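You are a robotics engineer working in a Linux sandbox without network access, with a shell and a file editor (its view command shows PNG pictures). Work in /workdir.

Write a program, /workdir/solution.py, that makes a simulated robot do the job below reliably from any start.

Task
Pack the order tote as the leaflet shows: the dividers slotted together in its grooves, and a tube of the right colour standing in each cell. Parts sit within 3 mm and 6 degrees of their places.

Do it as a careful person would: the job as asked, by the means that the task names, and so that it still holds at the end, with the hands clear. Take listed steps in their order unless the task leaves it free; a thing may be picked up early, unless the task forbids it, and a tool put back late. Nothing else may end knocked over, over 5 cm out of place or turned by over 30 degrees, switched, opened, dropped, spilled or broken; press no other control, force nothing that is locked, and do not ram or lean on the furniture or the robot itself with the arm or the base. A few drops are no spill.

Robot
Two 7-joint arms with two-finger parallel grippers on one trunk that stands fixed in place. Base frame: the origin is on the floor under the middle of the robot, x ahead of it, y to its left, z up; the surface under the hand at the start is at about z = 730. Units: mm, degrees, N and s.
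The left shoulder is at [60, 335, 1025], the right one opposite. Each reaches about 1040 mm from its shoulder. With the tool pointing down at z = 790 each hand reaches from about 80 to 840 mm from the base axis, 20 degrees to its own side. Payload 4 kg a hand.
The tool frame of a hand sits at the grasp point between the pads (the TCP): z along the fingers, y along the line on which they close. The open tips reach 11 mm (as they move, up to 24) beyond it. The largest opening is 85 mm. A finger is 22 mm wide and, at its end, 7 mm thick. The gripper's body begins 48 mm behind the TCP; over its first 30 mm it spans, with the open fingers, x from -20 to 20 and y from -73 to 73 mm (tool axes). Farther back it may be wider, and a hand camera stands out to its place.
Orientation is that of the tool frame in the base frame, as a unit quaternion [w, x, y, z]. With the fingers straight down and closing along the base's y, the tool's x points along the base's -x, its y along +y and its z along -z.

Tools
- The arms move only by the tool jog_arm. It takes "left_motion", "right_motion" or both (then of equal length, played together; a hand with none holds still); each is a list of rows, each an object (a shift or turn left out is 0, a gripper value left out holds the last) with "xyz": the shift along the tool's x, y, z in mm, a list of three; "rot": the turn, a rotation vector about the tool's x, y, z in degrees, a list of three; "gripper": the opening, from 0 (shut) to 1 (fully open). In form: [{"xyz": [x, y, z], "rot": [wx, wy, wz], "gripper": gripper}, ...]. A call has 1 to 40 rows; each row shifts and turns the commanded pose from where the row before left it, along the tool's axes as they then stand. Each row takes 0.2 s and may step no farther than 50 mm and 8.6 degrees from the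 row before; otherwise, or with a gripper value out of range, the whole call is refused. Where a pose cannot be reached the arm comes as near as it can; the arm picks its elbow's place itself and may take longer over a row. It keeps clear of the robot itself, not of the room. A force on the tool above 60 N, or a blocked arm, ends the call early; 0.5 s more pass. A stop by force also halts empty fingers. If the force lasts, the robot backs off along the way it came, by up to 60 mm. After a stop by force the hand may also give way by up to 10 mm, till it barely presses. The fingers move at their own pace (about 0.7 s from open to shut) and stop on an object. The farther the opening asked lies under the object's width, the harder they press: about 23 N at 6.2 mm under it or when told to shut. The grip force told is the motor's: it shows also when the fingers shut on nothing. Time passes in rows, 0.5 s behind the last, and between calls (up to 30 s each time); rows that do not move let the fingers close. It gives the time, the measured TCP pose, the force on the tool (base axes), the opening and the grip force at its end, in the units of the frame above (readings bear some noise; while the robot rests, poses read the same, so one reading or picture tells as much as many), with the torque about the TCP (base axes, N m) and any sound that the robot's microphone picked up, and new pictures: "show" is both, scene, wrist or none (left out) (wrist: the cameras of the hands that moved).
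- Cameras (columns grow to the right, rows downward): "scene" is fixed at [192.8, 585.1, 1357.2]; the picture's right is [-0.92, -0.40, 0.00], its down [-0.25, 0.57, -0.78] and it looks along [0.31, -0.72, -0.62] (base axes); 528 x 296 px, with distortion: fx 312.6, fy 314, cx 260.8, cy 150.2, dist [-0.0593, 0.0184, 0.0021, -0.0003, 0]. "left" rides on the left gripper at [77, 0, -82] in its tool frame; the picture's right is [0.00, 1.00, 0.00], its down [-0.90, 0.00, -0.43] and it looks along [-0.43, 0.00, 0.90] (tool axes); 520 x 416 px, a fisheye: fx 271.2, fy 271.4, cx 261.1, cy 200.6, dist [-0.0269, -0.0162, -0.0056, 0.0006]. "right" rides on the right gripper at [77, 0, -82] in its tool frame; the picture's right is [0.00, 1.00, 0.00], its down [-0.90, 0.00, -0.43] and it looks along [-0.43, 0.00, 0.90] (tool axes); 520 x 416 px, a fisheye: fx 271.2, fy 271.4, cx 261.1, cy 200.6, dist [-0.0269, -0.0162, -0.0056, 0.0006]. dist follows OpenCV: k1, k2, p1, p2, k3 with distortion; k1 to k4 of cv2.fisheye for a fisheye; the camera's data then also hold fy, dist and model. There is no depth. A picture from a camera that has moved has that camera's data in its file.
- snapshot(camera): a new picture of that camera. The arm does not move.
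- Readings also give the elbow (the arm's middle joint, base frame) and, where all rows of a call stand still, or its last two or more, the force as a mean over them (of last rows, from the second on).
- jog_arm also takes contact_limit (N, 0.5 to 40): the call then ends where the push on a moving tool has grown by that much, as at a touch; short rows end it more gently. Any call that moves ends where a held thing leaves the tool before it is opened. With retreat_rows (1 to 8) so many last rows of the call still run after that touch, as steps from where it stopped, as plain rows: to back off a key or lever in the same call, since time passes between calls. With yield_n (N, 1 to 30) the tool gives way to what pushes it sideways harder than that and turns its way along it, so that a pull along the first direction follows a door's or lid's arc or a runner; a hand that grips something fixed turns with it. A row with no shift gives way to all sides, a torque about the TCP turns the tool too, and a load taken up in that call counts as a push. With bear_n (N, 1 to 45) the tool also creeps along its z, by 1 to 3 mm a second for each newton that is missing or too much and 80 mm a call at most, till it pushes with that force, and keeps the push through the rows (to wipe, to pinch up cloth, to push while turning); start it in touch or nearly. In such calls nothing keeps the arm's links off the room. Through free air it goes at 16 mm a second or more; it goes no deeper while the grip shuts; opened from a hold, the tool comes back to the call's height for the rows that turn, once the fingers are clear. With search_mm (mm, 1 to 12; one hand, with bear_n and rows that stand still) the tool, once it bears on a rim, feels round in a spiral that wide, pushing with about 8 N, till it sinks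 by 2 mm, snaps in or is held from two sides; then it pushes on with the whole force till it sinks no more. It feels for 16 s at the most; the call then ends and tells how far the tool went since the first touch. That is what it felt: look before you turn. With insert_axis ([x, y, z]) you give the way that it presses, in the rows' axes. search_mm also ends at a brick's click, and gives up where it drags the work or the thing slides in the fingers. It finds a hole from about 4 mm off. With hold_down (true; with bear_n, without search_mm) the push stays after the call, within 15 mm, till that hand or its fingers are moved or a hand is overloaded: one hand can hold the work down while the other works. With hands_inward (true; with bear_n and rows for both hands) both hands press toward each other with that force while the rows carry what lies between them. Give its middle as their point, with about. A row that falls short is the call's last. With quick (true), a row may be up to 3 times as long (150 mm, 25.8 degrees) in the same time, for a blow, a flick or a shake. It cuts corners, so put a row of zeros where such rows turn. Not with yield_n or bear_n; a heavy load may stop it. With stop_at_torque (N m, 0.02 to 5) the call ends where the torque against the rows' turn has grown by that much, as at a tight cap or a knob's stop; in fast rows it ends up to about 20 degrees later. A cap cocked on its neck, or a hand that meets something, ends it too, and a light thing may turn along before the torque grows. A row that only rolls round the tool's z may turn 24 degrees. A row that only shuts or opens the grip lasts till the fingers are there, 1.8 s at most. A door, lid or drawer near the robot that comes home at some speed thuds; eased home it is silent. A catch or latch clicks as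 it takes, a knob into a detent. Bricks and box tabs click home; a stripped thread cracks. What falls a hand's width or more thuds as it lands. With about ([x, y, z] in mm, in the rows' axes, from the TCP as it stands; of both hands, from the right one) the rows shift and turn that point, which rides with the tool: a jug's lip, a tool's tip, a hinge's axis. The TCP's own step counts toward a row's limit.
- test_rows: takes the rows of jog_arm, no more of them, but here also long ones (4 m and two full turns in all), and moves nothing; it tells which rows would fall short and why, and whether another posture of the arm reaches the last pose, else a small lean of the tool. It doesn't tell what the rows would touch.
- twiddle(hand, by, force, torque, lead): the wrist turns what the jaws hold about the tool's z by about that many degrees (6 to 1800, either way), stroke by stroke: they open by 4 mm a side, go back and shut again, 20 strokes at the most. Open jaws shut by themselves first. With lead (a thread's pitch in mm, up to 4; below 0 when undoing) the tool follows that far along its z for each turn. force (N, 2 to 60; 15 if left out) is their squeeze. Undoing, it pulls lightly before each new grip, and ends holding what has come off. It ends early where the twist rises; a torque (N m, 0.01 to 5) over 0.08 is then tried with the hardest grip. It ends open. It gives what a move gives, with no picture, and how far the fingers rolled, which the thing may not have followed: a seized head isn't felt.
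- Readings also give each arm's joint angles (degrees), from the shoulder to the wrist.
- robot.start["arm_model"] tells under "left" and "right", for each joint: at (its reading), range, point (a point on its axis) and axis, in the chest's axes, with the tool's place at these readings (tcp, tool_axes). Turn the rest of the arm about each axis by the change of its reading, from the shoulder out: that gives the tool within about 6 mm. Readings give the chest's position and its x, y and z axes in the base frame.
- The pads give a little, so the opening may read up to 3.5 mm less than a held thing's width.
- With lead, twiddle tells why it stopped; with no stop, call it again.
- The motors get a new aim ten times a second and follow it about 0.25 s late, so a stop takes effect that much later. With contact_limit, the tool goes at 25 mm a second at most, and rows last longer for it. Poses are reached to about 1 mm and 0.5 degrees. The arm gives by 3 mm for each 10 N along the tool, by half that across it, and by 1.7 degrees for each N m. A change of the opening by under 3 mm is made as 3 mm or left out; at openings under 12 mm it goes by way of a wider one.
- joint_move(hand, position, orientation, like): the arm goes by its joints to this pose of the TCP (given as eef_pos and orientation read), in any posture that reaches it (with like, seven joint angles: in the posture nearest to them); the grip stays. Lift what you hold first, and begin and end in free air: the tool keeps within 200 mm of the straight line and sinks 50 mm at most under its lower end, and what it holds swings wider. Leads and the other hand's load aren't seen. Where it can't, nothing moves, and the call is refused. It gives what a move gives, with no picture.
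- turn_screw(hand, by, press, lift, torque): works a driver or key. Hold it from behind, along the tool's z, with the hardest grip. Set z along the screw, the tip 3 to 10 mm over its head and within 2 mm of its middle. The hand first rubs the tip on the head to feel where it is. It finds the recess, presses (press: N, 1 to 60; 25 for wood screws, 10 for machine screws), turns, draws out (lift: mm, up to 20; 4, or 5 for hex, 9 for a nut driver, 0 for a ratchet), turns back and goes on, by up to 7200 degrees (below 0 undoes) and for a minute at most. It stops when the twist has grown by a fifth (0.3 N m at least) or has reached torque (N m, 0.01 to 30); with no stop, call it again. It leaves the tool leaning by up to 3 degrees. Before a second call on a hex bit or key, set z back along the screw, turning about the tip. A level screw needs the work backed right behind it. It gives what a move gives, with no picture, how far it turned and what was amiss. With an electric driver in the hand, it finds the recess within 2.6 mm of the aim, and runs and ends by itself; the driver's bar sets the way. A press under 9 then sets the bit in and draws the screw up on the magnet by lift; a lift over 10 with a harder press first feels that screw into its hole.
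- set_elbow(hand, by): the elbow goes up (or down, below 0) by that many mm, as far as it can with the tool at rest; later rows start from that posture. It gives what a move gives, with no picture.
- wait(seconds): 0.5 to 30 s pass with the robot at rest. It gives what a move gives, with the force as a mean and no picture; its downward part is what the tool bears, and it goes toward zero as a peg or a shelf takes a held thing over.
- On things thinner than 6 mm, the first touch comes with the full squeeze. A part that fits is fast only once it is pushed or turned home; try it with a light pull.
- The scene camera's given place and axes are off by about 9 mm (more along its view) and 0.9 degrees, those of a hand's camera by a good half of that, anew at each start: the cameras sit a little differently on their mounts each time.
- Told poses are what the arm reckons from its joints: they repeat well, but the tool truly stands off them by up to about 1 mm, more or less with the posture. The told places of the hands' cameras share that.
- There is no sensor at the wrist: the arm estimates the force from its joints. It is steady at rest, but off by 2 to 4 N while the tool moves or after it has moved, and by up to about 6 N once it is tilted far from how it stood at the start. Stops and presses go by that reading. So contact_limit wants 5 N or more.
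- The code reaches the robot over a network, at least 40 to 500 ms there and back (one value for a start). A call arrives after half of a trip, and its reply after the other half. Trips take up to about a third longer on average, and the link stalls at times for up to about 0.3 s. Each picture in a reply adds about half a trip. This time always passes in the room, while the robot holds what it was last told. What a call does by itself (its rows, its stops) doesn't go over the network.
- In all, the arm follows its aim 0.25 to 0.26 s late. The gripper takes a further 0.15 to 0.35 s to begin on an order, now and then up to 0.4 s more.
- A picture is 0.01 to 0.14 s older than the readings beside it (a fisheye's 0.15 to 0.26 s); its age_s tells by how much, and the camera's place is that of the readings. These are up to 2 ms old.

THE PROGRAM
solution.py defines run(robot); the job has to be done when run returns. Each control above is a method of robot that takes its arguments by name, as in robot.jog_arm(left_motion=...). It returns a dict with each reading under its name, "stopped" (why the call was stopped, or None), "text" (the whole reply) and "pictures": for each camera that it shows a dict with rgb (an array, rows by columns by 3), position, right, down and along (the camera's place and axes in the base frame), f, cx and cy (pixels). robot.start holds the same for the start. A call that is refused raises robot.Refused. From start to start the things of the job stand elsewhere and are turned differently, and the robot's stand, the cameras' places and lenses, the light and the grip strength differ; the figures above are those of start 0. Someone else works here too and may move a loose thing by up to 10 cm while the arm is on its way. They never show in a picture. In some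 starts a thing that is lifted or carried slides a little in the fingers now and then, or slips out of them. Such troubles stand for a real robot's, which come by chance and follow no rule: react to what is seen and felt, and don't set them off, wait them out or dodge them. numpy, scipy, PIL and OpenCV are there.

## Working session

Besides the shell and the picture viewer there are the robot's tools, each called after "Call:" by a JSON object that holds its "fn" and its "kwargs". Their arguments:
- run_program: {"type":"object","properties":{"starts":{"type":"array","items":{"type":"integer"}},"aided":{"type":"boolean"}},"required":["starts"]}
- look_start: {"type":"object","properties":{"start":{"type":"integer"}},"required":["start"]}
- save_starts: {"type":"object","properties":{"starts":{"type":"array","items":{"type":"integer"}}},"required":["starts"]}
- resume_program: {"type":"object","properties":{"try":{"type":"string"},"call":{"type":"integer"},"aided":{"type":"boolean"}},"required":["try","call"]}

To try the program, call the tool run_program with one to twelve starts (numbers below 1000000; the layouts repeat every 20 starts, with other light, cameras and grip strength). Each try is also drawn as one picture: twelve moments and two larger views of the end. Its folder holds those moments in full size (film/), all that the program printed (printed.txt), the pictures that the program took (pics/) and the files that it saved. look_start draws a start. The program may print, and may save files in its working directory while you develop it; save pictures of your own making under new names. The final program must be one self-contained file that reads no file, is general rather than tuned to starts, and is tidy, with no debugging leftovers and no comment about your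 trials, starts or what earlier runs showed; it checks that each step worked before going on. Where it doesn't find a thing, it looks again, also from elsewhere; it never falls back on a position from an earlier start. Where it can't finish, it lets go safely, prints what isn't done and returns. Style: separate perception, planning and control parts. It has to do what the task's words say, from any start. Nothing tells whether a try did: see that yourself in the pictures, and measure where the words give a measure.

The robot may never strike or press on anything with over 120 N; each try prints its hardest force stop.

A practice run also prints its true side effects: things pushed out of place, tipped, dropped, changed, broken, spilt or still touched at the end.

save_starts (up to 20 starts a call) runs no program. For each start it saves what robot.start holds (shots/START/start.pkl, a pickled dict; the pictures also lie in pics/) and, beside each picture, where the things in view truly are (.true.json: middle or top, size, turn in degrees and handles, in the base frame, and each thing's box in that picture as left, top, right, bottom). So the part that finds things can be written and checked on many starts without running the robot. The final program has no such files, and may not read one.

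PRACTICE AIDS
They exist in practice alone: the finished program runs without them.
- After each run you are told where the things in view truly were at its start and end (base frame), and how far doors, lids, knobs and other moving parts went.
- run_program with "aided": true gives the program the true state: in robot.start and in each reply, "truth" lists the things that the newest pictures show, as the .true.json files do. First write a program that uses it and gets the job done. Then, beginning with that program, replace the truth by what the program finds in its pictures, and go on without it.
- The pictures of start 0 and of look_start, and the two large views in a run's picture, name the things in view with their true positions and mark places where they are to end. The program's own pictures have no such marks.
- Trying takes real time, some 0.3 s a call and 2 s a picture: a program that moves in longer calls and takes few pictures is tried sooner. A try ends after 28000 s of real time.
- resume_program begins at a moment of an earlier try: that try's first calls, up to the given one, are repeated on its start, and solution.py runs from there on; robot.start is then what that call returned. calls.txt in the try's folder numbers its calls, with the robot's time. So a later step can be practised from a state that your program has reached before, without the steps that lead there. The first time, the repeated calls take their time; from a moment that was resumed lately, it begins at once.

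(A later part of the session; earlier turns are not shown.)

```bash
cd /workdir && ls && ls runs | tail -15 && wc -l src/* && cat dev/build.sh && cat dev/story2.sh
```

```text
__pycache__
dev
pics
runs
shots
solution.py
src
start0
viz
021_start512
021_start515
022_start410
023_start510
023_start511
023_start513
023_start516
024_start510
024_start511
024_start513
024_start516
025_start511
025_start513
025_start516
025_start518
    17 src/00_head.py
    12 src/01_setback.py
    20 src/05_parts.py
    95 src/10_geometry.py
   239 src/12_model.py
   222 src/20_views.py
   108 src/21_tote.py
   162 src/22_tubes.py
   164 src/23_dividers.py
    78 src/24_leaflet.py
    81 src/25_observe.py
    72 src/30_reach.py
   434 src/32_plans.py
   118 src/40_arm.py
   387 src/41_packer.py
  2209 total
#!/bin/bash
# usage: build.sh [harness files...]  (none -> final program)
cd /workdir
if [ $# -eq 0 ]; then cat src/*.py > solution.py; else cat src/*.py dev/harness.py "$@" > solution.py; fi
python3 -m py_compile solution.py && wc -l solution.py
#!/bin/bash
for d in "$@"; do echo "== $d"; grep -E "^(PLAN|PRINT|DROP|Trace|PUSH)" $d/log.txt | grep -v "(test)" | sed -E 's/ z\[([^,]*), ([^,]*), ([^]]*)\] x\[[^]]*\]/ T\3/; s/ m[01]\.[0-9]+//; s/([0-9]{2,})\.[0-9]*/\1/g; s/\. / /g; s/\.\]/]/g; s/ +/ /g; s/\[ /[/g; s/ -> [a-z]+ /->/; s/open [0-9]+ //; s/ grip \[0 0 4\]//; s/PRINT (Setback: )?/!/; s/a (long|short) divider //; s/ divider//; s/PLAN //; s/ row.*//; s/slipped out of the (.).*/slip\1/;s/ HO.*/ HO/' | uniq -c | sed -E 's/^ +1 //; s/^ +//' | tr '\n' ';' | cut -c1-${W:-1800}; echo; done
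```

```bash
cd /workdir && dev/story2.sh runs/025_* 2>&1 | cut -c1-260 | head -120
```

```text
== runs/025_start511
-1 long[594 -175 763 ]->[21 0 -2] ;DROP long;-1 long[459 -175 763 ]->[21 0 -2] ;-1 long[560 -34 745] T0.24->[79 -250 -40] grip [74 -14 -21] ;-1 long[593 -175 752] T0.0->[-21 0 -2] grip [-79 13 -24] HO;DROP long;8 !no long can be taken.;!Stopped: could not be b

== runs/025_start513
-1 long[495 -225 763 ]->[21 0 -2] ;DROP long;-1 long[360 -225 763 ]->[21 0 -2] ;10 !no long can be taken.;!Stopped: could not be brought into its place.;!Not finished Still to be packed: long, short divider, short divider, short divider.;

== runs/025_start516
-1 long[494 -375 763 ]->[21 0 -2] ;DROP long;-1 long[360 -375 763 ]->[21 0 -2] ;5 !no long can be taken.;1 long[309 -246 740] T0.0->[-43 -250 -40] grip [-74 -20 -24] ;-1 long[369 -374 752] T0.0->[-21 0 -2] grip [79 13 -24] HO;-1 short[449 -375 763 ]->[0 42 -2]

== runs/025_start518
-1 long[545 -374 763 ]->[21 0 -2] ;-1 long[411 -374 763 ]->[-21 0 -2] ;DROP long;1 long[482 -235 747 ] T0.43->[-55 -250 -40] grip [-79 -14 -21] ;!the fingers missed a long.;4 !no long can be taken.;-1 long[441 -260 740] T0.0->[91 -251 -40] grip [-56 -20 -24] ;
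```

```bash
cd /workdir && cat src/32_plans.py
```

```text
# ----------------------------------------------------------------------------------------------
# Planning: views, routes, grasps and handovers
# ----------------------------------------------------------------------------------------------

HOVER = 85.0        # how far a hand stands back from a grasp or a seat before it goes in


def cheapest(options, finish):
    """Of (cost, option) pairs, the one with the least cost + finish(option), as such a pair."""
    best = (np.inf, None)
    for cost, option in sorted(options, key=lambda pair: pair[0]):
        if cost >= best[0]:
            break
        cost += finish(option)
        best = (cost, option) if cost < best[0] else best
    return best


def crowding(gap, least, plenty):
    return np.inf if gap < least else 0.8 * ramp(gap, plenty, least)


def plan_view(sign, now, solids, point, azimuth, slant, distance, yaws):
    """An easy pose whose camera looks at a point from about this direction, or None."""
    options = []
    for yaw, share, farther in itertools.product(yaws, (0.0, 0.5, 1.0), (0, 50)):
        eye = point + (distance + farther) * turn(slant * level(azimuth + 90)) @ UP
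        R = tool_pose(eye, yaw, share * slant * level(azimuth + 90)).R
        pose, (x, y, z) = Pose(eye - R @ CAMERA.p, R), (point - eye) @ R
        off_middle = ((np.degrees(np.arctan2(-x, z)) - 10) / 30) ** 2 + (np.degrees(np.arctan2(y, z)) / 60) ** 2
        options.append((3 * strain(sign, pose) + 3 * roll_travel(sign, now, pose) + off_middle + farther / 150, pose))
    return cheapest(options, lambda pose: crowding(clearance(pose.to_world(hand_points(85)), solids), 15, 30))[1]


def plan_calibration(sign, point, higher):
    """Poses that show a point with the hand variously turned and leant, and off to either side of the picture."""
    poses = []
    for yaw, lean, aside in ((90, 0, -110), (90, 0, 110), (45, -20 * level(90), 0), (180, 20 * level(0), 0),
                             (180, -20 * level(0), 0), (270, 0, 0), (135, 18 * level(90), 0)):
        for share, distance in itertools.product((1.0, 0.6, 0.2), (225 + higher, 190 + higher)):
            R = tool_pose(point, sign * yaw, share * lean * np.ones(3)).R
            pose = Pose(point - R @ (CAMERA.p + [-0.14 * distance, share * aside, distance]), R)
            if strain(sign, pose) < 0.35:
                poses.append(pose)
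                break
    return poses


def plan_route(sign, start, end, points, solids, lowest):
    """Up, across and down, so that these points of hand and load cross above lowest and clear of the solids."""
    ceiling, margin = 1200.0, 9.0
    solids = [solid for solid in solids if solid.gaps(start.at_height(ceiling).to_world(points)).min() > margin]
    heights = np.arange(min(start.p[2], end.p[2]), ceiling, 12.0)
    for way, height in itertools.product(easy_ways(sign, start, end), heights):
        raised = [pose.at_height(max(height, pose.p[2])) for pose in way]
        swept = [pose.to_world(points) for leg in zip(raised, raised[1:]) for pose in glide(sign, *leg, 25.0)]
        if all(each[:, 2].min() >= lowest for each in swept) and all(clearance(each, solids) > margin for each in swept):
            return [pose for last, pose in zip([start] + raised, raised + [end]) if max(pose.gap_to(last)) > 0.01]
    raise Setback("there is no free way to %s" % end.p.round())


def obstacles(scene, sign, part):
    """What an arm that fetches a part has to keep clear of, with the other hand parked."""
    parked = Solid(park_pose(-sign, scene.tote) @ Pose([20, 0, -180]), np.array([115.0, 100.0, 230.0]))
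    return scene.solids(but=part) + [parked]


@dataclass
class Grasp:
    grip: Pose          # the tool in the part's frame
    width: float
    opening: float      # on the way in
    from_top: bool      # whether the part can be put into its slot with this grip
    firm: bool = True   # whether it lasts through a handover


def way_out(tool):
    """The steepest direction in which the fingers can slide off what they hold."""
    return unit(UP - tool.R[:, 1] * tool.R[2, 1])


def hand_on_way(tool, opening):
    points = tool.to_world(hand_points(round(opening)))
    return np.vstack([points + back * way_out(tool) for back in (0, 20, 45, 75, 110)])


def spins(part):
    """The turns about its own z that leave a part as it is."""
    return [Pose([0, 0, 0], turn(angle * UP)) for angle in range(0, 360, 15 if part.is_tube else 180)]


def top_grips(part):
    """Grips on a part's top, the cheapest first: in the middle or off it, straight or leaning, deep or shallow."""
    offsets = {"short": (21, 42, 52), "long": (21, 60, 73)}.get(part.kind, ())
    return sorted([(abs(x) / 25 + abs(lean) / 10 + (8 - depth) / 5,
                    Pose([x, 0, -depth], DOWN @ turn([0, lean, 0])) @ Pose(-12 * UP))
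                   for x in (0, *offsets, *np.negative(offsets)) for lean, depth in ((0, 8), (-12, 8), (12, 8), (0, 0))],
                  key=lambda pair: pair[0])


def top_grasps(part, grip):
    width, gaps = (2 * CAP_RADIUS, (9.0, 4.5)) if part.is_tube else (DIVIDER_THICKNESS, (11.0, 5.5))
    return [(0.7 * k, Grasp(spin @ grip, width, width + 2 * gap, True))
            for spin in spins(part) for k, gap in enumerate(gaps)]


def grasp_around(point, entry, closing, lean, depth, width, gap):
    """The grasp whose tips go in along entry to this depth past a point, all in the part's frame."""
    R = np.column_stack([np.cross(closing, entry), closing, entry]) @ turn([0, lean, 0])
    return Grasp(Pose(point, R) @ Pose((depth - finger_reach(width)) * UP), width, width + 2 * gap, False)


def body_grasps(tube):
    down = heading(tube.pose.R.T @ -UP)
    return [(abs(depth - 44) / 30 + abs(roll) / 25 + abs(lean) / 30 + 0.5 * shallow + 0.6 * narrow,
             grasp_around(-depth * UP, level(down + roll), level(down + roll + side), lean,
                          14 - 4 * shallow, 2 * TUBE_RADIUS, 7.5 - 3 * narrow))
            for depth, roll, side, lean, shallow, narrow
            in itertools.product((44, 54, 36), (0, -25, 25), (-90, 90), (0, -20, 20), (0, 1), (0, 1))]


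def edge_grasps(divider):
    """Grasps on both long edges. A floor may leave room only for the very tips, which do not hold for long."""
    down, grasps = np.array([0, np.copysign(1, -divider.pose.R[2, 1]), 0]), []
    offsets = (56, 65, 74, 38, 0) if divider.kind == "long" else (46, 54, 25, 0)
    places = {(0.2 * k, side * x) for k, x in enumerate(offsets) for side in (-1, 1)}
    plumb = np.degrees(np.arctan2(-divider.pose.R[2, 2] * down[1], abs(divider.pose.R[2, 1])))
    for (aside, x), roll, flip, lean, depth, narrow in itertools.product(
            sorted(places), {0, -12, 12, np.clip(plumb, -28, 28)}, (-1, 1), (0, -20, 20), (8, 4, 1.5), (0, 1)):
        rolled, (cos, sin, _) = turn([roll, 0, 0]), np.abs(level(roll))
        grasp = grasp_around([x, 0, -DIVIDER_HEIGHT / 2], rolled @ down, flip * rolled @ UP, lean,
                             depth + DIVIDER_HEIGHT / 2 * sin, DIVIDER_HEIGHT * cos + DIVIDER_THICKNESS * sin,
                             5.5 - 2 * narrow)
        grasp.firm = depth > 3
        grasps.append((aside + abs(roll) / 20 + abs(lean) / 30 + 5 / depth + 0.6 * narrow, grasp))
    return grasps


def side_grasps(part):
    """Grasps that leave the top free for the other hand: across a tube's body, or on both long edges of a divider."""
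    return body_grasps(part) if part.is_tube else edge_grasps(part)


def end_grasps(part):
    """Grasps on both ends of a tube, which reach it even where it lies close along something."""
    down, gap = heading(part.pose.R.T @ -UP), (FULL_OPENING - TUBE_LENGTH) / 2
    return [(1.5 + abs(roll) / 40, grasp_around(-TUBE_LENGTH / 2 * UP, level(down + roll), flip * UP, 0, 6, TUBE_LENGTH, gap))
            for roll in (0, -15, 15, -30, 30, -45, 45) for flip in (-1, 1) if part.is_tube]


def released_opening(part):
    return 40.0 if part.is_tube else 17.0


def pick_options(scene, sign, part, grasps):
    """Those of the (cost, grasp) pairs that the arm can reach above the floor. One that has failed costs more."""
    floors = floors_at(scene.tote, part.middle)
    floor = max(floors[floors < Solid.of(part).skin(20.0)[:, 2].min() + 4], default=floors[-1])
    options = []
    for cost, grasp in grasps:
        tool = part.pose @ grasp.grip
        cost += strain(sign, tool) + 0.5 * strain(sign, tool.moved(HOVER * way_out(tool)))
        if cost < np.inf and tool.R[2, 2] < -0.45:
            if tool.to_world(hand_points(round(grasp.width)))[:, 2].min() > floor - 1:
                failures = sum(np.less(tool.gap_to(other), (15, 40)).all() for other in scene.failed)
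                options.append((cost + 0.7 * failures, grasp))
    return options


def pick_crowding(part, grasp, solids):
    return crowding(clearance(hand_on_way(part.pose @ grasp.grip, grasp.opening), solids), 1.5, 8)


def plan_setdown(scene, sign, slot, grip, solids):
    """The cost and the tool's pose, in the tote's frame, for seating a part that is held by this top grip."""
    options = []
    for spin in spins(slot):
        seat = slot.pose @ spin @ grip
        tool = scene.tote @ seat
        options.append((strain(sign, tool) + 0.5 * strain(sign, tool.moved(slot.height * UP))
                        + roll_travel(sign, park_pose(sign, scene.tote), tool), seat))
    return cheapest(options, lambda seat: crowding(
        clearance(hand_on_way(scene.tote @ seat, released_opening(slot)), solids), 0.3, 3))


@dataclass
class Handover:
    place: Pose         # of the part, in the air with its top up
    grasp: Grasp        # of the hand that takes it
    seat: Pose          # of that hand


@dataclass
class Plan:
    """How a part gets to a place, which is a slot or a spare one. With a handover, the other arm seats it."""

    sign: int
    part: Part
    grasp: Grasp
    place: Part
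    seat: Pose          # of the tool at the place; both are in the tote's frame
    handover: Handover = None


def far_side(scene, sign, part):
    """The cost of reaching across the tote."""
    return 0.6 * (sign * (part.middle[1] - scene.tote.p[1]) < 0)


def plan_direct(scene, parts, place):
    """The best plan in which one hand takes one of the parts by its top and seats it, or None."""
    best = (np.inf, None)
    for (cost, grip), sign, part in itertools.product(top_grips(place), (1, -1), parts):
        options = pick_options(scene, sign, part, top_grasps(part, grip)) if cost < best[0] else []
        if not options or cost + min(pair[0] for pair in options) >= best[0]:
            continue
        solids = obstacles(scene, sign, part)
        seating, seat = plan_setdown(scene, sign, place, grip, solids)
        if seat:
            tool = scene.tote @ seat
            picking, grasp = cheapest([(more + roll_travel(sign, part.pose @ grasp.grip, tool), grasp)
                                       for more, grasp in options], lambda grasp: pick_crowding(part, grasp, solids))
            cost += seating + picking + np.linalg.norm(part.pose.p - tool.p) / 1000 + far_side(scene, sign, part)
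            best = (cost, Plan(sign, part, grasp, place, seat)) if cost < best[0] else best
    return best[1]


def plan_meeting(scene, sign, part, held, seatings):
    """The cost and the way for one hand to hold a part up, and for the other to take and seat it.

    seatings are the other hand's choices, as (cost, top grip, seat).
    """
    holder, takes, options = hand_solids(held.grip, held.opening), [], []
    for cost, grip, seat in seatings:
        for _, grasp in top_grasps(part, grip)[::2]:
            askew = abs(grasp.grip.R[:, 1] @ held.grip.R[:, 1])
            if len(takes) < 6 and not (part.is_tube and 0.14 < askew < 0.99):
                if clearance(grasp.grip.to_world(hand_points(round(grasp.opening))), holder) > 4:
                    takes.append((cost + askew, grasp, seat))
    def effort(sign, tool):
        return strain(sign, tool) + strain(sign, tool @ Pose(-HOVER * UP))

    standing = [other.middle[:2] for other in scene.loose if other.upright]
    away = unit(np.cross(UP, held.grip.R[:, 2]))     # the axis for tipping the part's top away from the holder
    for x, y, z in itertools.product((420, 500), scene.tote.p[1] + np.array([-120, 0, 120]), (915, 960, 1010)):
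        exposure = (0.3 * over_tote(scene.tote, [x, y, z], 20) + (z - 915) / 250
                    + 0.6 * any(math.dist((x, y), point) < 100 for point in standing))
        for yaw, tilt in itertools.product(range(0, 360, 20), (0, 30)):
            place = Pose([x, y, z], turn(yaw * UP) @ turn(tilt * away))
            cost = exposure + tilt / 40 + effort(sign, place @ held.grip)
            options += [(cost + more + effort(-sign, place @ grasp.grip), Handover(place, grasp, seat))
                        for more, grasp, seat in takes if cost < np.inf]

    def room(meeting):
        tools = (held.grip, held.grip @ Pose(-HOVER * UP), meeting.grasp.grip)
        points = np.vstack([(meeting.place @ tool).to_world(hand_points(60)) for tool in tools])
        return crowding(min(clearance(points, solids), points[:, 2].min() - scene.tote.p[2] - 25), 15, 30)

    solids = scene.solids(but=part)
    return cheapest(options, room)


def plan_with_handover(scene, part, slot):
    """The best plan in which one hand rights a fallen part and the other seats it, or None."""
    options, seatings = [], {}
    for sign in (1, -1):
        choices = [(cost + seating, grip, seat) for cost, grip in top_grips(slot)[:14]
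                   for seating, seat in [plan_setdown(scene, -sign, slot, grip, scene.solids(but=part))] if seat]
        seatings[sign], solids = sorted(choices, key=lambda choice: choice[0]), obstacles(scene, sign, part)
        options += [(cost + far_side(scene, sign, part) + pick_crowding(part, grasp, solids),
                     Plan(sign, part, grasp, slot, None))
                    for cost, grasp in pick_options(scene, sign, part, side_grasps(part)) if choices and grasp.firm]

    def meeting(plan):
        cost, plan.handover = plan_meeting(scene, plan.sign, part, plan.grasp, seatings[plan.sign])
        plan.seat = plan.handover and plan.handover.seat
        return cost

    return cheapest(sorted(options, key=lambda pair: pair[0])[:24], meeting)[1]


def candidates(scene, slot):
    """The loose parts for a slot. One that has fallen onto the tote goes first."""
    parts = scene.loose_of(slot.kind)
    return [part for part in parts if over_tote(scene.tote, Solid.of(part).skin(20.0), -6).any()] or parts


def plan_packing(scene, slot):
    """A plan that fills a slot, or None."""
    parts = candidates(scene, slot)
    plan = plan_direct(scene, parts, slot)
    for part in parts:
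        plan = plan or plan_with_handover(scene, part, slot)
    return plan


def board_places(scene, part, lying):
    """The places on the board, between the things that stood on it, with room around a part."""
    corners = [[x * TOTE_OUTER[0], y * TOTE_OUTER[1]] for x in (-1, 1) for y in (-1, 1)]
    board = cv2.convexHull(np.float32(corners + [home.pose.p[:2] for home in scene.homes]))
    middles = plane_grid(Pose([0, 0, (TUBE_RADIUS if lying else part.height / 2) - RIM_OVER_BOARD]), 450, 450, 18)
    places = [part.at(Pose(middle, turn(turned)) @ Pose(part.height / 2 * UP))
              for middle in middles.reshape(-1, 3) if cv2.pointPolygonTest(board, middle[:2].tolist(), False) >= 0
              for turned in (([0, -90, 0], [0, 90, 0]) if lying else (90 * UP,))]
    solids, room = scene.solids(but=part), 35 if lying else 18
    return [place for place in places if not over_tote(scene.tote, scene.in_base(place).middle)
            and clearance(Solid.of(scene.in_base(place)).skin(12.0), solids) > room]


def rack_places(scene, divider, lying):
    """The free places in the rack; or flat across its rails, where fingers get well around a divider."""
    on_rails = [Pose([0, aside, RAIL_SIZE + DIVIDER_THICKNESS / 2 - DIVIDER_HEIGHT], turn([angle, 0, 0]))
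                @ Pose(DIVIDER_HEIGHT / 2 * UP) for aside in (-12, 0, 12) for angle in (-90, 90)]
    places = [divider.at(home.pose @ pose) for home in scene.homes if not home.is_tube
              for pose in (on_rails if lying else [Pose([0, 0, 0])])]
    solids = [solid for solid in scene.solids(but=divider) if solid.part]
    return [place for place in places if clearance(Solid.of(scene.in_base(place)).skin(12.0), solids) > 8]


def spare_places(scene, part, shunned, lying=False):
    """Places in the tote's frame where a part can stay for a while, away from some points; the nearest first."""
    def distance(place, point):
        return np.linalg.norm(scene.in_base(place).middle - point)

    places = (board_places if part.is_tube else rack_places)(scene, part, lying)
    least = 0 if lying else 90 if part.is_tube else 60
    return sorted((place for place in places if all(distance(place, point) > least for point in shunned)),
                  key=lambda place: distance(place, part.middle))


def plan_put_away(scene, sign, part, grip):
    """A spare place, or else any free one on the board, and the seat there for a part that is held by its top."""
    solids = obstacles(scene, sign, None)
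    for place in itertools.chain(spare_places(scene, part, [])[:8], board_places(scene, part, False)):
        seat = plan_setdown(scene, sign, place, grip, solids)[1]
        if seat:
            return place, seat
    raise Setback("there is no place to put down a %s" % name_of(part))


def plan_lift(scene, tool, load, opening):
    """A way up from a pick that eases a fallen part off whatever it lies against."""
    points, solids = tool.to_world(np.vstack([hand_points(round(opening)), Solid.of(load).skin(8.0)])), scene.solids()
    shifts = [np.zeros(3)] + [6 * level(angle) for angle in range(0, 360, 45)]
    shift = max(shifts, key=lambda shift: clearance(points + shift + 15 * UP, solids, 4.0) - 0.3 * shift.any())
    return [tool.moved(shift + height * UP) for height in (15, 55)]


def plan_shift(scene, part, place):
    """The best plan in which one hand moves a lying part and lays it down again, or None."""
    options = []
    for sign in (1, -1):
        for cost, grasp in pick_options(scene, sign, part, side_grasps(part) + end_grasps(part)):
            spin = min(spins(place), key=lambda spin: (place.pose @ spin @ grasp.grip).R[2, 2])
            seat = place.pose @ spin @ grasp.grip
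            options.append((cost + strain(sign, scene.tote @ seat), Plan(sign, part, grasp, place, seat)))

    def room(plan):
        solids, laid = obstacles(scene, plan.sign, part), scene.tote @ plan.seat @ plan.grasp.grip.inverse()
        return pick_crowding(part, plan.grasp, solids) + pick_crowding(part.at(laid), plan.grasp, solids)

    return cheapest(options, room)[1]


def plan_aside(scene, part, shunned):
    """A plan that moves a part to a spare place, upright if it can be; or None."""
    plans = itertools.chain(
        (plan_direct(scene, [part], place) for place in spare_places(scene, part, shunned)[:5]),
        (plan_shift(scene, part, place) for place in spare_places(scene, part, shunned, lying=True)[:30]))
    return next(filter(None, plans), None)


def plan_clearing(scene, slot):
    """A plan that makes a part for this slot easier to get at, by moving it or what is in the way; or None."""
    choices = []
    for part, sign in itertools.product(candidates(scene, slot), (1, -1)):
        grasps = [(cost + more, grasp) for cost, grip in top_grips(part) for more, grasp in top_grasps(part, grip)]
        solids = obstacles(scene, sign, part)
        for cost, grasp in pick_options(scene, sign, part, grasps + side_grasps(part) + end_grasps(part)):
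            points = hand_on_way(part.pose @ grasp.grip, grasp.opening)
            hit = [solid.part for solid in solids if clearance(points, [solid]) < 2]
            if all(other in scene.loose for other in hit):
                cost += sum(1 if other.is_tube and other.upright else 3 for other in hit)
                choices += [(cost, mover, part) for mover in hit or [part]]
    tried = []
    for _, mover, part in sorted(choices, key=lambda choice: choice[0]):
        plan = None if mover in tried else plan_aside(scene, mover, [part.middle, mover.middle])
        if plan:
            return plan
        tried.append(mover)
    return None


@dataclass
class Push:
    """How the shut fingers of one hand slide a part over the floor."""

    sign: int
    part: Part
    start: Pose
    shift: np.ndarray


def pushes(sign, part, way, distance):
    """The (cost, push) pairs for sliding a part so far: squarely or askew, at its middle or beside it."""
    skin = Solid.of(part).skin(20.0)
    behind = part.middle + (((skin - part.middle) @ way).min() - 14) * way
    behind[2] = skin[:, 2].min() + finger_reach(0)
    for aside, turned in itertools.product((0, -10, 10), range(0, 360, 45)):
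        start = tool_pose(behind + aside * np.cross(UP, way), heading(way) + turned)
        yield (distance / 100 + abs(aside) / 20 + (turned % 180 != 90) + strain(sign, start),
               Push(sign, part, start, (distance + 10) * way))


def plan_push(scene, slot):
    """A push that brings a fallen divider out of a place too narrow for the hand to grip it; or None."""
    fallen = [part for part in candidates(scene, slot) if not (part.is_tube or part.upright)]
    options = []
    for part, sign, distance, angle in itertools.product(fallen, (1, -1), (40, 60, 80), range(0, 360, 90)):
        way, solids = level(heading(part.pose.R[:, 0]) + angle), obstacles(scene, sign, part)
        plate, pushed = Solid.of(part), part.at(part.pose.moved(distance * way))
        core = Solid(plate.frame, plate.half_size - [0, 1, 7]).skin(5.0)    # its edges may slide along things
        if all(clearance(core + share * distance * way, solids) > 0 for share in (0.5, 1)):
            picking = cheapest(pick_options(scene, sign, pushed, side_grasps(pushed)),
                               lambda grasp: pick_crowding(pushed, grasp, solids))[0]
            options += [(picking + cost, push) for cost, push in pushes(sign, part, way, distance)]

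    def room(push):
        swept = np.vstack([hand_on_way(push.start.moved(share * push.shift), 0) for share in (0, 0.5, 1)])
        return crowding(clearance(swept, obstacles(scene, push.sign, push.part)), 1.5, 8)

    return cheapest(options, room)[1]
```

```bash
cd /workdir && cat src/41_packer.py
```

```text
# ----------------------------------------------------------------------------------------------
# Control: the job
# ----------------------------------------------------------------------------------------------


class Workplace:
    """Both arms in the scene: safe moves, and looking about."""

    TOTE_LOOKOUTS = [(470, 0), (470, -200), (470, 200), (600, -100), (600, 100), (350, -100), (350, 100)]
    STATIONS = [(-20, -240), (-20, 240), (110, 240), (-130, 240), (0, 0), (110, -240), (-130, -240),
                (0, 420), (140, 0), (-150, 0), (0, -390)]      # about the tote

    def __init__(self, robot):
        self.scene = Scene()
        self.arms = {sign: Arm(robot, sign, self.scene) for sign in (1, -1)}
        self.arms[1].other, self.arms[-1].other = self.arms[-1], self.arms[1]
        self.last_used = self.arms[-1]
        self.bearings = itertools.cycle((45, 70, 20))   # from where things are inspected; another after a setback
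        self.bearing = next(self.bearings)

    def obstacles(self, arm):
        return self.scene.solids() + hand_solids(arm.other.pose, arm.other.opening)

    def go(self, arm, pose, opening=None, look=False):
        """Moves a hand to a pose over whatever is in the way."""
        points = hand_points(round(max(arm.opening, opening or 0)))
        lowest = (self.scene.tote.p[2] if self.scene.tote else TABLE_Z + RIM_OVER_TABLE) + 55
        if arm.load:
            points = np.vstack([points, Solid.of(arm.load).skin(8.0)])
            lowest -= 18 if arm.load.is_tube else 44
        return arm.move(*plan_route(arm.sign, arm.aim, pose, points, self.obstacles(arm), lowest), opening=opening, look=look)

    def park(self, arm):
        pose = park_pose(arm.sign, self.scene.tote)
        if max(arm.pose.gap_to(pose)) > 10:
            self.go(arm, pose)

    def use(self, sign):
        """The arm, with the other one out of its way."""
        self.park(self.arms[-sign])
        self.last_used = self.arms[sign]
        return self.last_used

    def arm_over(self, point):
        def awkwardness(sign):
            return (strain(sign, tool_pose([point[0], point[1], 930], 90 * sign)) - sign * point[1] / 2000
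                    + 0.1 * (self.arms[sign] is not self.last_used))
        return self.use(min((1, -1), key=awkwardness))

    def look(self, arm, point, azimuths, slant=25, distance=250, yaws=range(0, 360, 30)):
        """Views of a point from those of the directions that the arm can reach."""
        views = []
        for azimuth in azimuths:
            pose = plan_view(arm.sign, arm.aim, self.obstacles(arm), point, azimuth, slant, distance, yaws)
            if pose:
                views.append(self.go(arm, pose, opening=None if arm.load else FULL_OPENING, look=True))
        return views

    def find_the_tote(self):
        for x, y in self.TOTE_LOOKOUTS:
            arm = self.use(1 if y > 0 else -1)
            view = self.go(arm, tool_pose([x, y, 1030], 90 * arm.sign), opening=FULL_OPENING, look=True)
            middle = np.array([x, y, TABLE_Z + RIM_OVER_TABLE])
            tote = find_tote(view, middle, 200, np.arange(-88, 90, 4), SLIDE_AND_RISE)
            if tote:
                self.scene.tote = tote.at_height(middle[2])
                return
        raise Setback("the tote is nowhere to be seen")

    def calibrate(self, sign):
        arm, views = self.use(sign), []
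        for higher in (0, 50):
            views += [self.go(arm, pose, opening=FULL_OPENING, look=True)
                      for pose in plan_calibration(sign, self.scene.tote.p, higher)]
            tote = calibrate(arm.camera, views, self.scene.tote)
            if tote:
                self.scene.tote = tote
                return
            self.find_the_tote()
            self.use(sign)
        raise Setback("the %s camera's views of the tote disagree" % arm.side)

    def read_the_leaflet(self):
        for sign, sideways in ((-1, (-140, -10, 110, -260)), (1, (140, 270, 10))):
            arm, views = self.use(sign), []
            for y in sideways:
                point = self.scene.tote.p + [210, y, 0]
                views += self.look(arm, point, [180], 45, 350, sign * np.array([0, 15, 30, 45]))
                self.scene.leaflet = read_leaflet(views, self.scene.tote.p[2] - RIM_OVER_TABLE) if len(views) > 1 else None
                if self.scene.leaflet:
                    self.scene.slots = packing_list(self.scene.leaflet.rows)
                    return
        raise Setback("the leaflet's plan cannot be read")

    def track_tote(self, arm, views):
        """Measures the tote again. If it has been moved, so may have everything else: True in that case."""
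        scene, before = self.scene, self.scene.tote
        tote = refit_tote(views, before, scene.parts() + ([arm.carried()] if arm.load else []))
        for azimuth in (45, 225, 135, 315):
            for view in [] if tote else self.look(arm, before.p, [azimuth], 12, 290):
                tote = find_tote(view, before.p, 140, heading(before.R[:, 0]) + np.arange(-32, 33, 4))
        if tote is None:
            raise Setback("the tote is not where it was")
        distance, angle = tote.gap_to(before)
        scene.tote = tote
        if distance > 8 or angle > 2:
            scene.loose = []
        return distance > 8 or angle > 2

    def inspect(self, point):
        point = np.array([point[0], point[1], self.scene.tote.p[2] - 25])
        arm = self.arm_over(point)
        views = self.look(arm, point, range(self.bearing, 360, 90))
        if over_tote(self.scene.tote, point, 40):
            self.track_tote(arm, views)
        observe(self.scene, views, point)

    def search(self, near=None):
        """Looks about till every part is accounted for, beginning near a point if one is given."""
        points = [self.scene.tote.to_world([x, y, 0]) for x, y in self.STATIONS]
        if near is not None:
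            points.sort(key=lambda point: np.linalg.norm((point - near)[:2]))
        for point in points:
            if self.scene.unaccounted():
                self.inspect(point)


class Packer(Workplace):
    """Carries out plans, checks each step, and starts over from a fresh look where one has failed."""

    STEPS_PER_SLOT = 20
    CELL_TOLERANCE = 1.9
    NUDGES = [(0, 0), (0, 0), (2.5, 0), (-2.5, 0), (0, 2), (0, -2), (5, 0), (-5, 0)]   # along the tool's x and y

    def __init__(self, robot):
        super().__init__(robot)
        self.taken_from = None      # the tool's pose at the last pick
        self.given_up = []

    def close_views(self, arm, part, grasp, stereo):
        """Views from just above a grasp: straight on, or from either side of it."""
        tool = part.pose @ grasp.grip
        hover = tool.moved(HOVER * way_out(tool))
        return [self.go(arm, hover.moved(aside * tool.R[:, 1]), opening=FULL_OPENING if stereo else grasp.opening, look=True)
                for aside in ((-40, 40) if stereo else (0,))]

    def take(self, arm, part, grasp):
        """Feels its way onto a part and grips it."""
        tool = part.pose @ grasp.grip
        out = way_out(tool)
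        arm.move(tool.moved(HOVER * out), opening=grasp.opening)
        arm.move(tool.moved((32 if grasp.from_top else 45) * out))
        if arm.feel(tool.moved(0 if grasp.from_top else -5 * out), force=6):
            if (arm.aim.p - tool.p) @ out > 9:
                arm.move(tool.moved(HOVER * out))
                raise Setback("the fingers met something on their way to a %s" % name_of(part))
            arm.move(arm.aim.moved((finger_reach(grasp.width) - finger_reach(grasp.opening)) * out))
        arm.shut()
        if abs(arm.opening - grasp.width) > 4.5 or arm.opening < 1.5:
            arm.set_fingers(grasp.opening)
            arm.move(tool.moved(HOVER * out))
            raise Setback("the fingers missed a %s" % name_of(part))
        meant, self.taken_from = grasp.grip.inverse(), arm.aim
        arm.load = part.at(meant.moved([(arm.pose.to_local(part.pose.p) - meant.p)[0], 0, 0]))   # the pads centre it along y

    def pick(self, arm, plan):
        views = self.close_views(arm, plan.part, plan.grasp, plan.grasp.from_top and not plan.part.is_tube)
        part = refit_part(views, plan.part, self.scene.tote)
        if part is None and not (plan.part.is_tube or plan.part.upright):
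            part = plan.part    # a fallen divider may hardly stand out from its neighbours in a single view
        self.scene.loose.remove(plan.part)
        if part is None or np.linalg.norm(part.middle - plan.part.middle) > 5:
            raise Setback("a %s is not where it was" % name_of(plan.part))
        self.take(arm, part, plan.grasp)
        if not part.upright and arm.feel(*plan_lift(self.scene, arm.aim, arm.load, arm.opening), force=12):
            self.let_go(arm, self.taken_from, plan.grasp.opening)
            raise Setback("a %s is caught" % name_of(part))

    def let_go(self, arm, tool, opening):
        """Lowers the load to where the tool has this pose, opens and draws back."""
        arm.feel(tool, force=7)
        arm.set_fingers(opening)
        arm.move(arm.aim.moved(HOVER * way_out(arm.aim)))

    def lay_down(self, arm, tool, opening):
        self.go(arm, tool.moved(55 * UP))
        self.let_go(arm, tool, opening)

    def hand_over(self, holder, plan):
        taker, grasp = holder.other, plan.handover.grasp
        self.go(holder, plan.handover.place @ plan.grasp.grip)
        self.last_used, part = taker, holder.carried()
        views = self.close_views(taker, part, grasp, True)
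        self.take(taker, shown_in_hand(views, part, self.scene.tote), grasp)
        holder.set_fingers(plan.grasp.width + 20)
        holder.move(holder.aim @ Pose(-HOVER * UP))
        return self.use(taker.sign)

    def lower(self, arm, tool, foot):
        """Lowers the load till it stands, steering its foot to a point by the readings. Gives the way that is left."""
        if not arm.feel(tool.moved(12 * UP), force=7):
            tool = tool.moved((foot - arm.carried().foot) * [1, 1, 0])
            arm.feel(tool.moved(8 * UP), tool.moved(-6 * UP), force=7)
        return arm.aim.p[2] - tool.p[2]

    def seat(self, arm, slot, seat, bias):
        """Brings the load into a slot, or onto a spare place, and lets go of it there."""
        above = (slot.height + 14) * UP
        for _ in range(3):
            view = self.go(arm, (self.scene.tote @ seat).moved(above), look=True)
            if slot not in self.scene.slots or not self.track_tote(arm, [view]):
                break
        tool, place = self.scene.tote @ seat, self.scene.in_base(slot)
        sag = 13 if slot.is_tube or slot in self.scene.slots else 8     # how far the load may have slid in the fingers
        for x, y in self.NUDGES:
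            shift = bias + tool.R @ [x, y, 0] * [1, 1, 0]
            self.go(arm, tool.moved(shift + above))
            if self.lower(arm, tool.moved(shift), place.foot + shift) < sag:
                arm.set_fingers(released_opening(slot))
                return
            arm.move(tool.moved(shift + above))
        if slot not in self.scene.slots:
            self.let_go(arm, tool, released_opening(slot))
        raise Setback("a %s does not go into its place" % name_of(slot))

    def look_back(self, arm, slot):
        """Draws back from a part that was just set down, and gives it as it is seen to stand."""
        hover = arm.aim.moved(HOVER * UP)
        if slot.is_tube:
            views = [arm.move(hover, look=True)]
        else:
            arm.move(hover)
            views = [arm.move(hover.moved(aside * hover.R[:, 1]), opening=FULL_OPENING, look=True) for aside in (-40, 40)]
        if slot in self.scene.slots:
            hiding = self.scene.parts() + [self.scene.in_base(slot)]
            self.scene.tote = refit_tote(views, self.scene.tote, hiding) or self.scene.tote
        seen = shown_at(views, self.scene.in_base(slot), self.scene.tote)
        if seen is None:
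            raise Setback("a %s does not stand where it was put" % name_of(slot))
        return seen

    def put(self, arm, slot, seat):
        """Seats the load and checks it. A tube that stands off the middle of its cell is set in once more."""
        self.seat(arm, slot, seat, np.zeros(3))
        seen = self.look_back(arm, slot)
        if slot not in self.scene.slots:
            self.scene.loose.append(seen.at(self.scene.in_base(slot).pose if not slot.is_tube else seen.pose))
            return
        for _ in range(2):
            error = seen.pose.p - self.scene.in_base(slot).pose.p
            if slot.is_tube and np.linalg.norm(error) > self.CELL_TOLERANCE:
                self.take(arm, seen, Grasp(slot.pose.inverse() @ seat, 2 * CAP_RADIUS, released_opening(slot), True))
                self.seat(arm, slot, seat, -0.6 * error)
                seen = self.look_back(arm, slot)
        self.scene.filled.append(slot)
        self.scene.failed = []

    def carry_out(self, plan):
        self.scene.failed.append(plan.part.pose @ plan.grasp.grip)
        arm = self.use(plan.sign)
        self.pick(arm, plan)
        if plan.handover:
            arm = self.hand_over(arm, plan)
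        if plan.place.upright:
            self.put(arm, plan.place, plan.seat)
        else:
            self.lay_down(arm, self.scene.tote @ plan.seat, plan.grasp.opening)
            self.inspect(arm.pose.p)

    def slide(self, push):
        """Feels for the floor behind a part, and pushes the part along just above it."""
        arm = self.use(push.sign)
        self.go(arm, push.start.moved(HOVER * UP), opening=0)
        arm.move(push.start.moved(20 * UP))
        if arm.feel(push.start.moved(-10 * UP), force=6):
            arm.move(arm.aim.moved(1.3 * UP))
            arm.feel(arm.aim.moved(push.shift), force=10)
        arm.move(arm.aim.moved(HOVER * UP))
        self.inspect(push.part.middle + push.shift / 2)

    def put_away(self, arm):
        """Sets the load down: upright on a spare place if it is held by its top, else where it was picked up."""
        grip = arm.load.pose.inverse()
        if np.linalg.norm(grip.p[1:]) < 15:
            self.put(arm, *plan_put_away(self.scene, arm.sign, arm.load.at(self.taken_from @ arm.load.pose), grip))
        else:
            self.lay_down(arm, self.taken_from, min(arm.opening + 10, FULL_OPENING))

    def free_hands(self):
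        for arm in (self.last_used, self.last_used.other):
            if arm.load:
                self.put_away(self.use(arm.sign))

    def give_up(self, slot, reason):
        """Leaves a cell empty and goes on with the others. Without a divider there is no going on."""
        if not slot.is_tube:
            raise Impasse("a %s %s" % (name_of(slot), reason))
        print("A %s %s." % (name_of(slot), reason))
        self.scene.slots.remove(slot)
        self.given_up.append(slot)

    def advance(self, slot):
        """Does the next thing toward filling a slot."""
        if not self.scene.loose_of(slot.kind):
            self.bearing = next(self.bearings)
            self.search(self.last_used.pose.p)
            if not self.scene.loose_of(slot.kind) and slot not in self.scene.filled:
                self.give_up(slot, "is nowhere to be found")
            return
        plan = plan_packing(self.scene, slot) or plan_clearing(self.scene, slot)
        push = None if plan else plan_push(self.scene, slot)
        if plan:
            self.carry_out(plan)
        elif push:
            self.slide(push)
        else:
            raise Setback("no %s can be taken" % name_of(slot), self.scene.loose_of(slot.kind)[0].middle)

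    def check_tubes(self):
        """Looks into the packed tote, and counts only the tubes that it shows in their cells."""
        self.scene.filled = [slot for slot in self.scene.filled if not slot.is_tube]
        self.inspect(self.scene.tote.p)

    def undone(self):
        return [slot for slot in self.scene.slots if slot not in self.scene.filled]

    def prepare(self):
        for arm in self.arms.values():
            arm.swing_to(park_pose(arm.sign, None))
        self.find_the_tote()
        self.calibrate(1)
        self.calibrate(-1)
        self.read_the_leaflet()
        self.search()
        stood = [self.scene.in_tote(part) for part in self.scene.loose if part.upright]
        self.scene.homes = [part for part in stood if abs(part.pose.p[2] - part.height + RIM_OVER_BOARD) < 2]

    def recover(self, point):
        """Takes a fresh look after a setback near a point."""
        self.free_hands()
        self.bearing = next(self.bearings)
        self.inspect(self.scene.tote.p)
        if not over_tote(self.scene.tote, point):
            self.inspect(point)
        self.search(point)

    def pack(self):
        steps, trouble = Counter(), None
        while self.undone():
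            slot = self.undone()[0]
            steps[slot] += 1
            try:
                if steps[slot] > self.STEPS_PER_SLOT:
                    self.give_up(slot, "could not be brought into its place")
                elif trouble is None:
                    self.advance(slot)
                else:
                    self.recover(trouble)
                    trouble = None
                if not self.undone():
                    self.check_tubes()
            except Setback as setback:
                print("Setback: %s." % setback)
                if trouble is None:
                    trouble = self.last_used.pose.p if setback.place is None else setback.place

    def stand_down(self):
        for step in (self.free_hands, lambda: self.park(self.last_used), lambda: self.park(self.last_used.other)):
            try:
                step()
            except Setback as setback:
                print("While standing down: %s." % setback)


def run(robot):
    packer = Packer(robot)
    try:
        packer.prepare()
        packer.pack()
    except (Setback, Impasse) as reason:
        print("Stopped: %s." % reason)
    packer.stand_down()
    missing = ", ".join(name_of(slot) for slot in packer.given_up + packer.undone())
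    if missing or not packer.scene.filled:
        print("Not finished. Still to be packed: %s." % (missing or "everything"))
    else:
        print("The tote is packed.")
```

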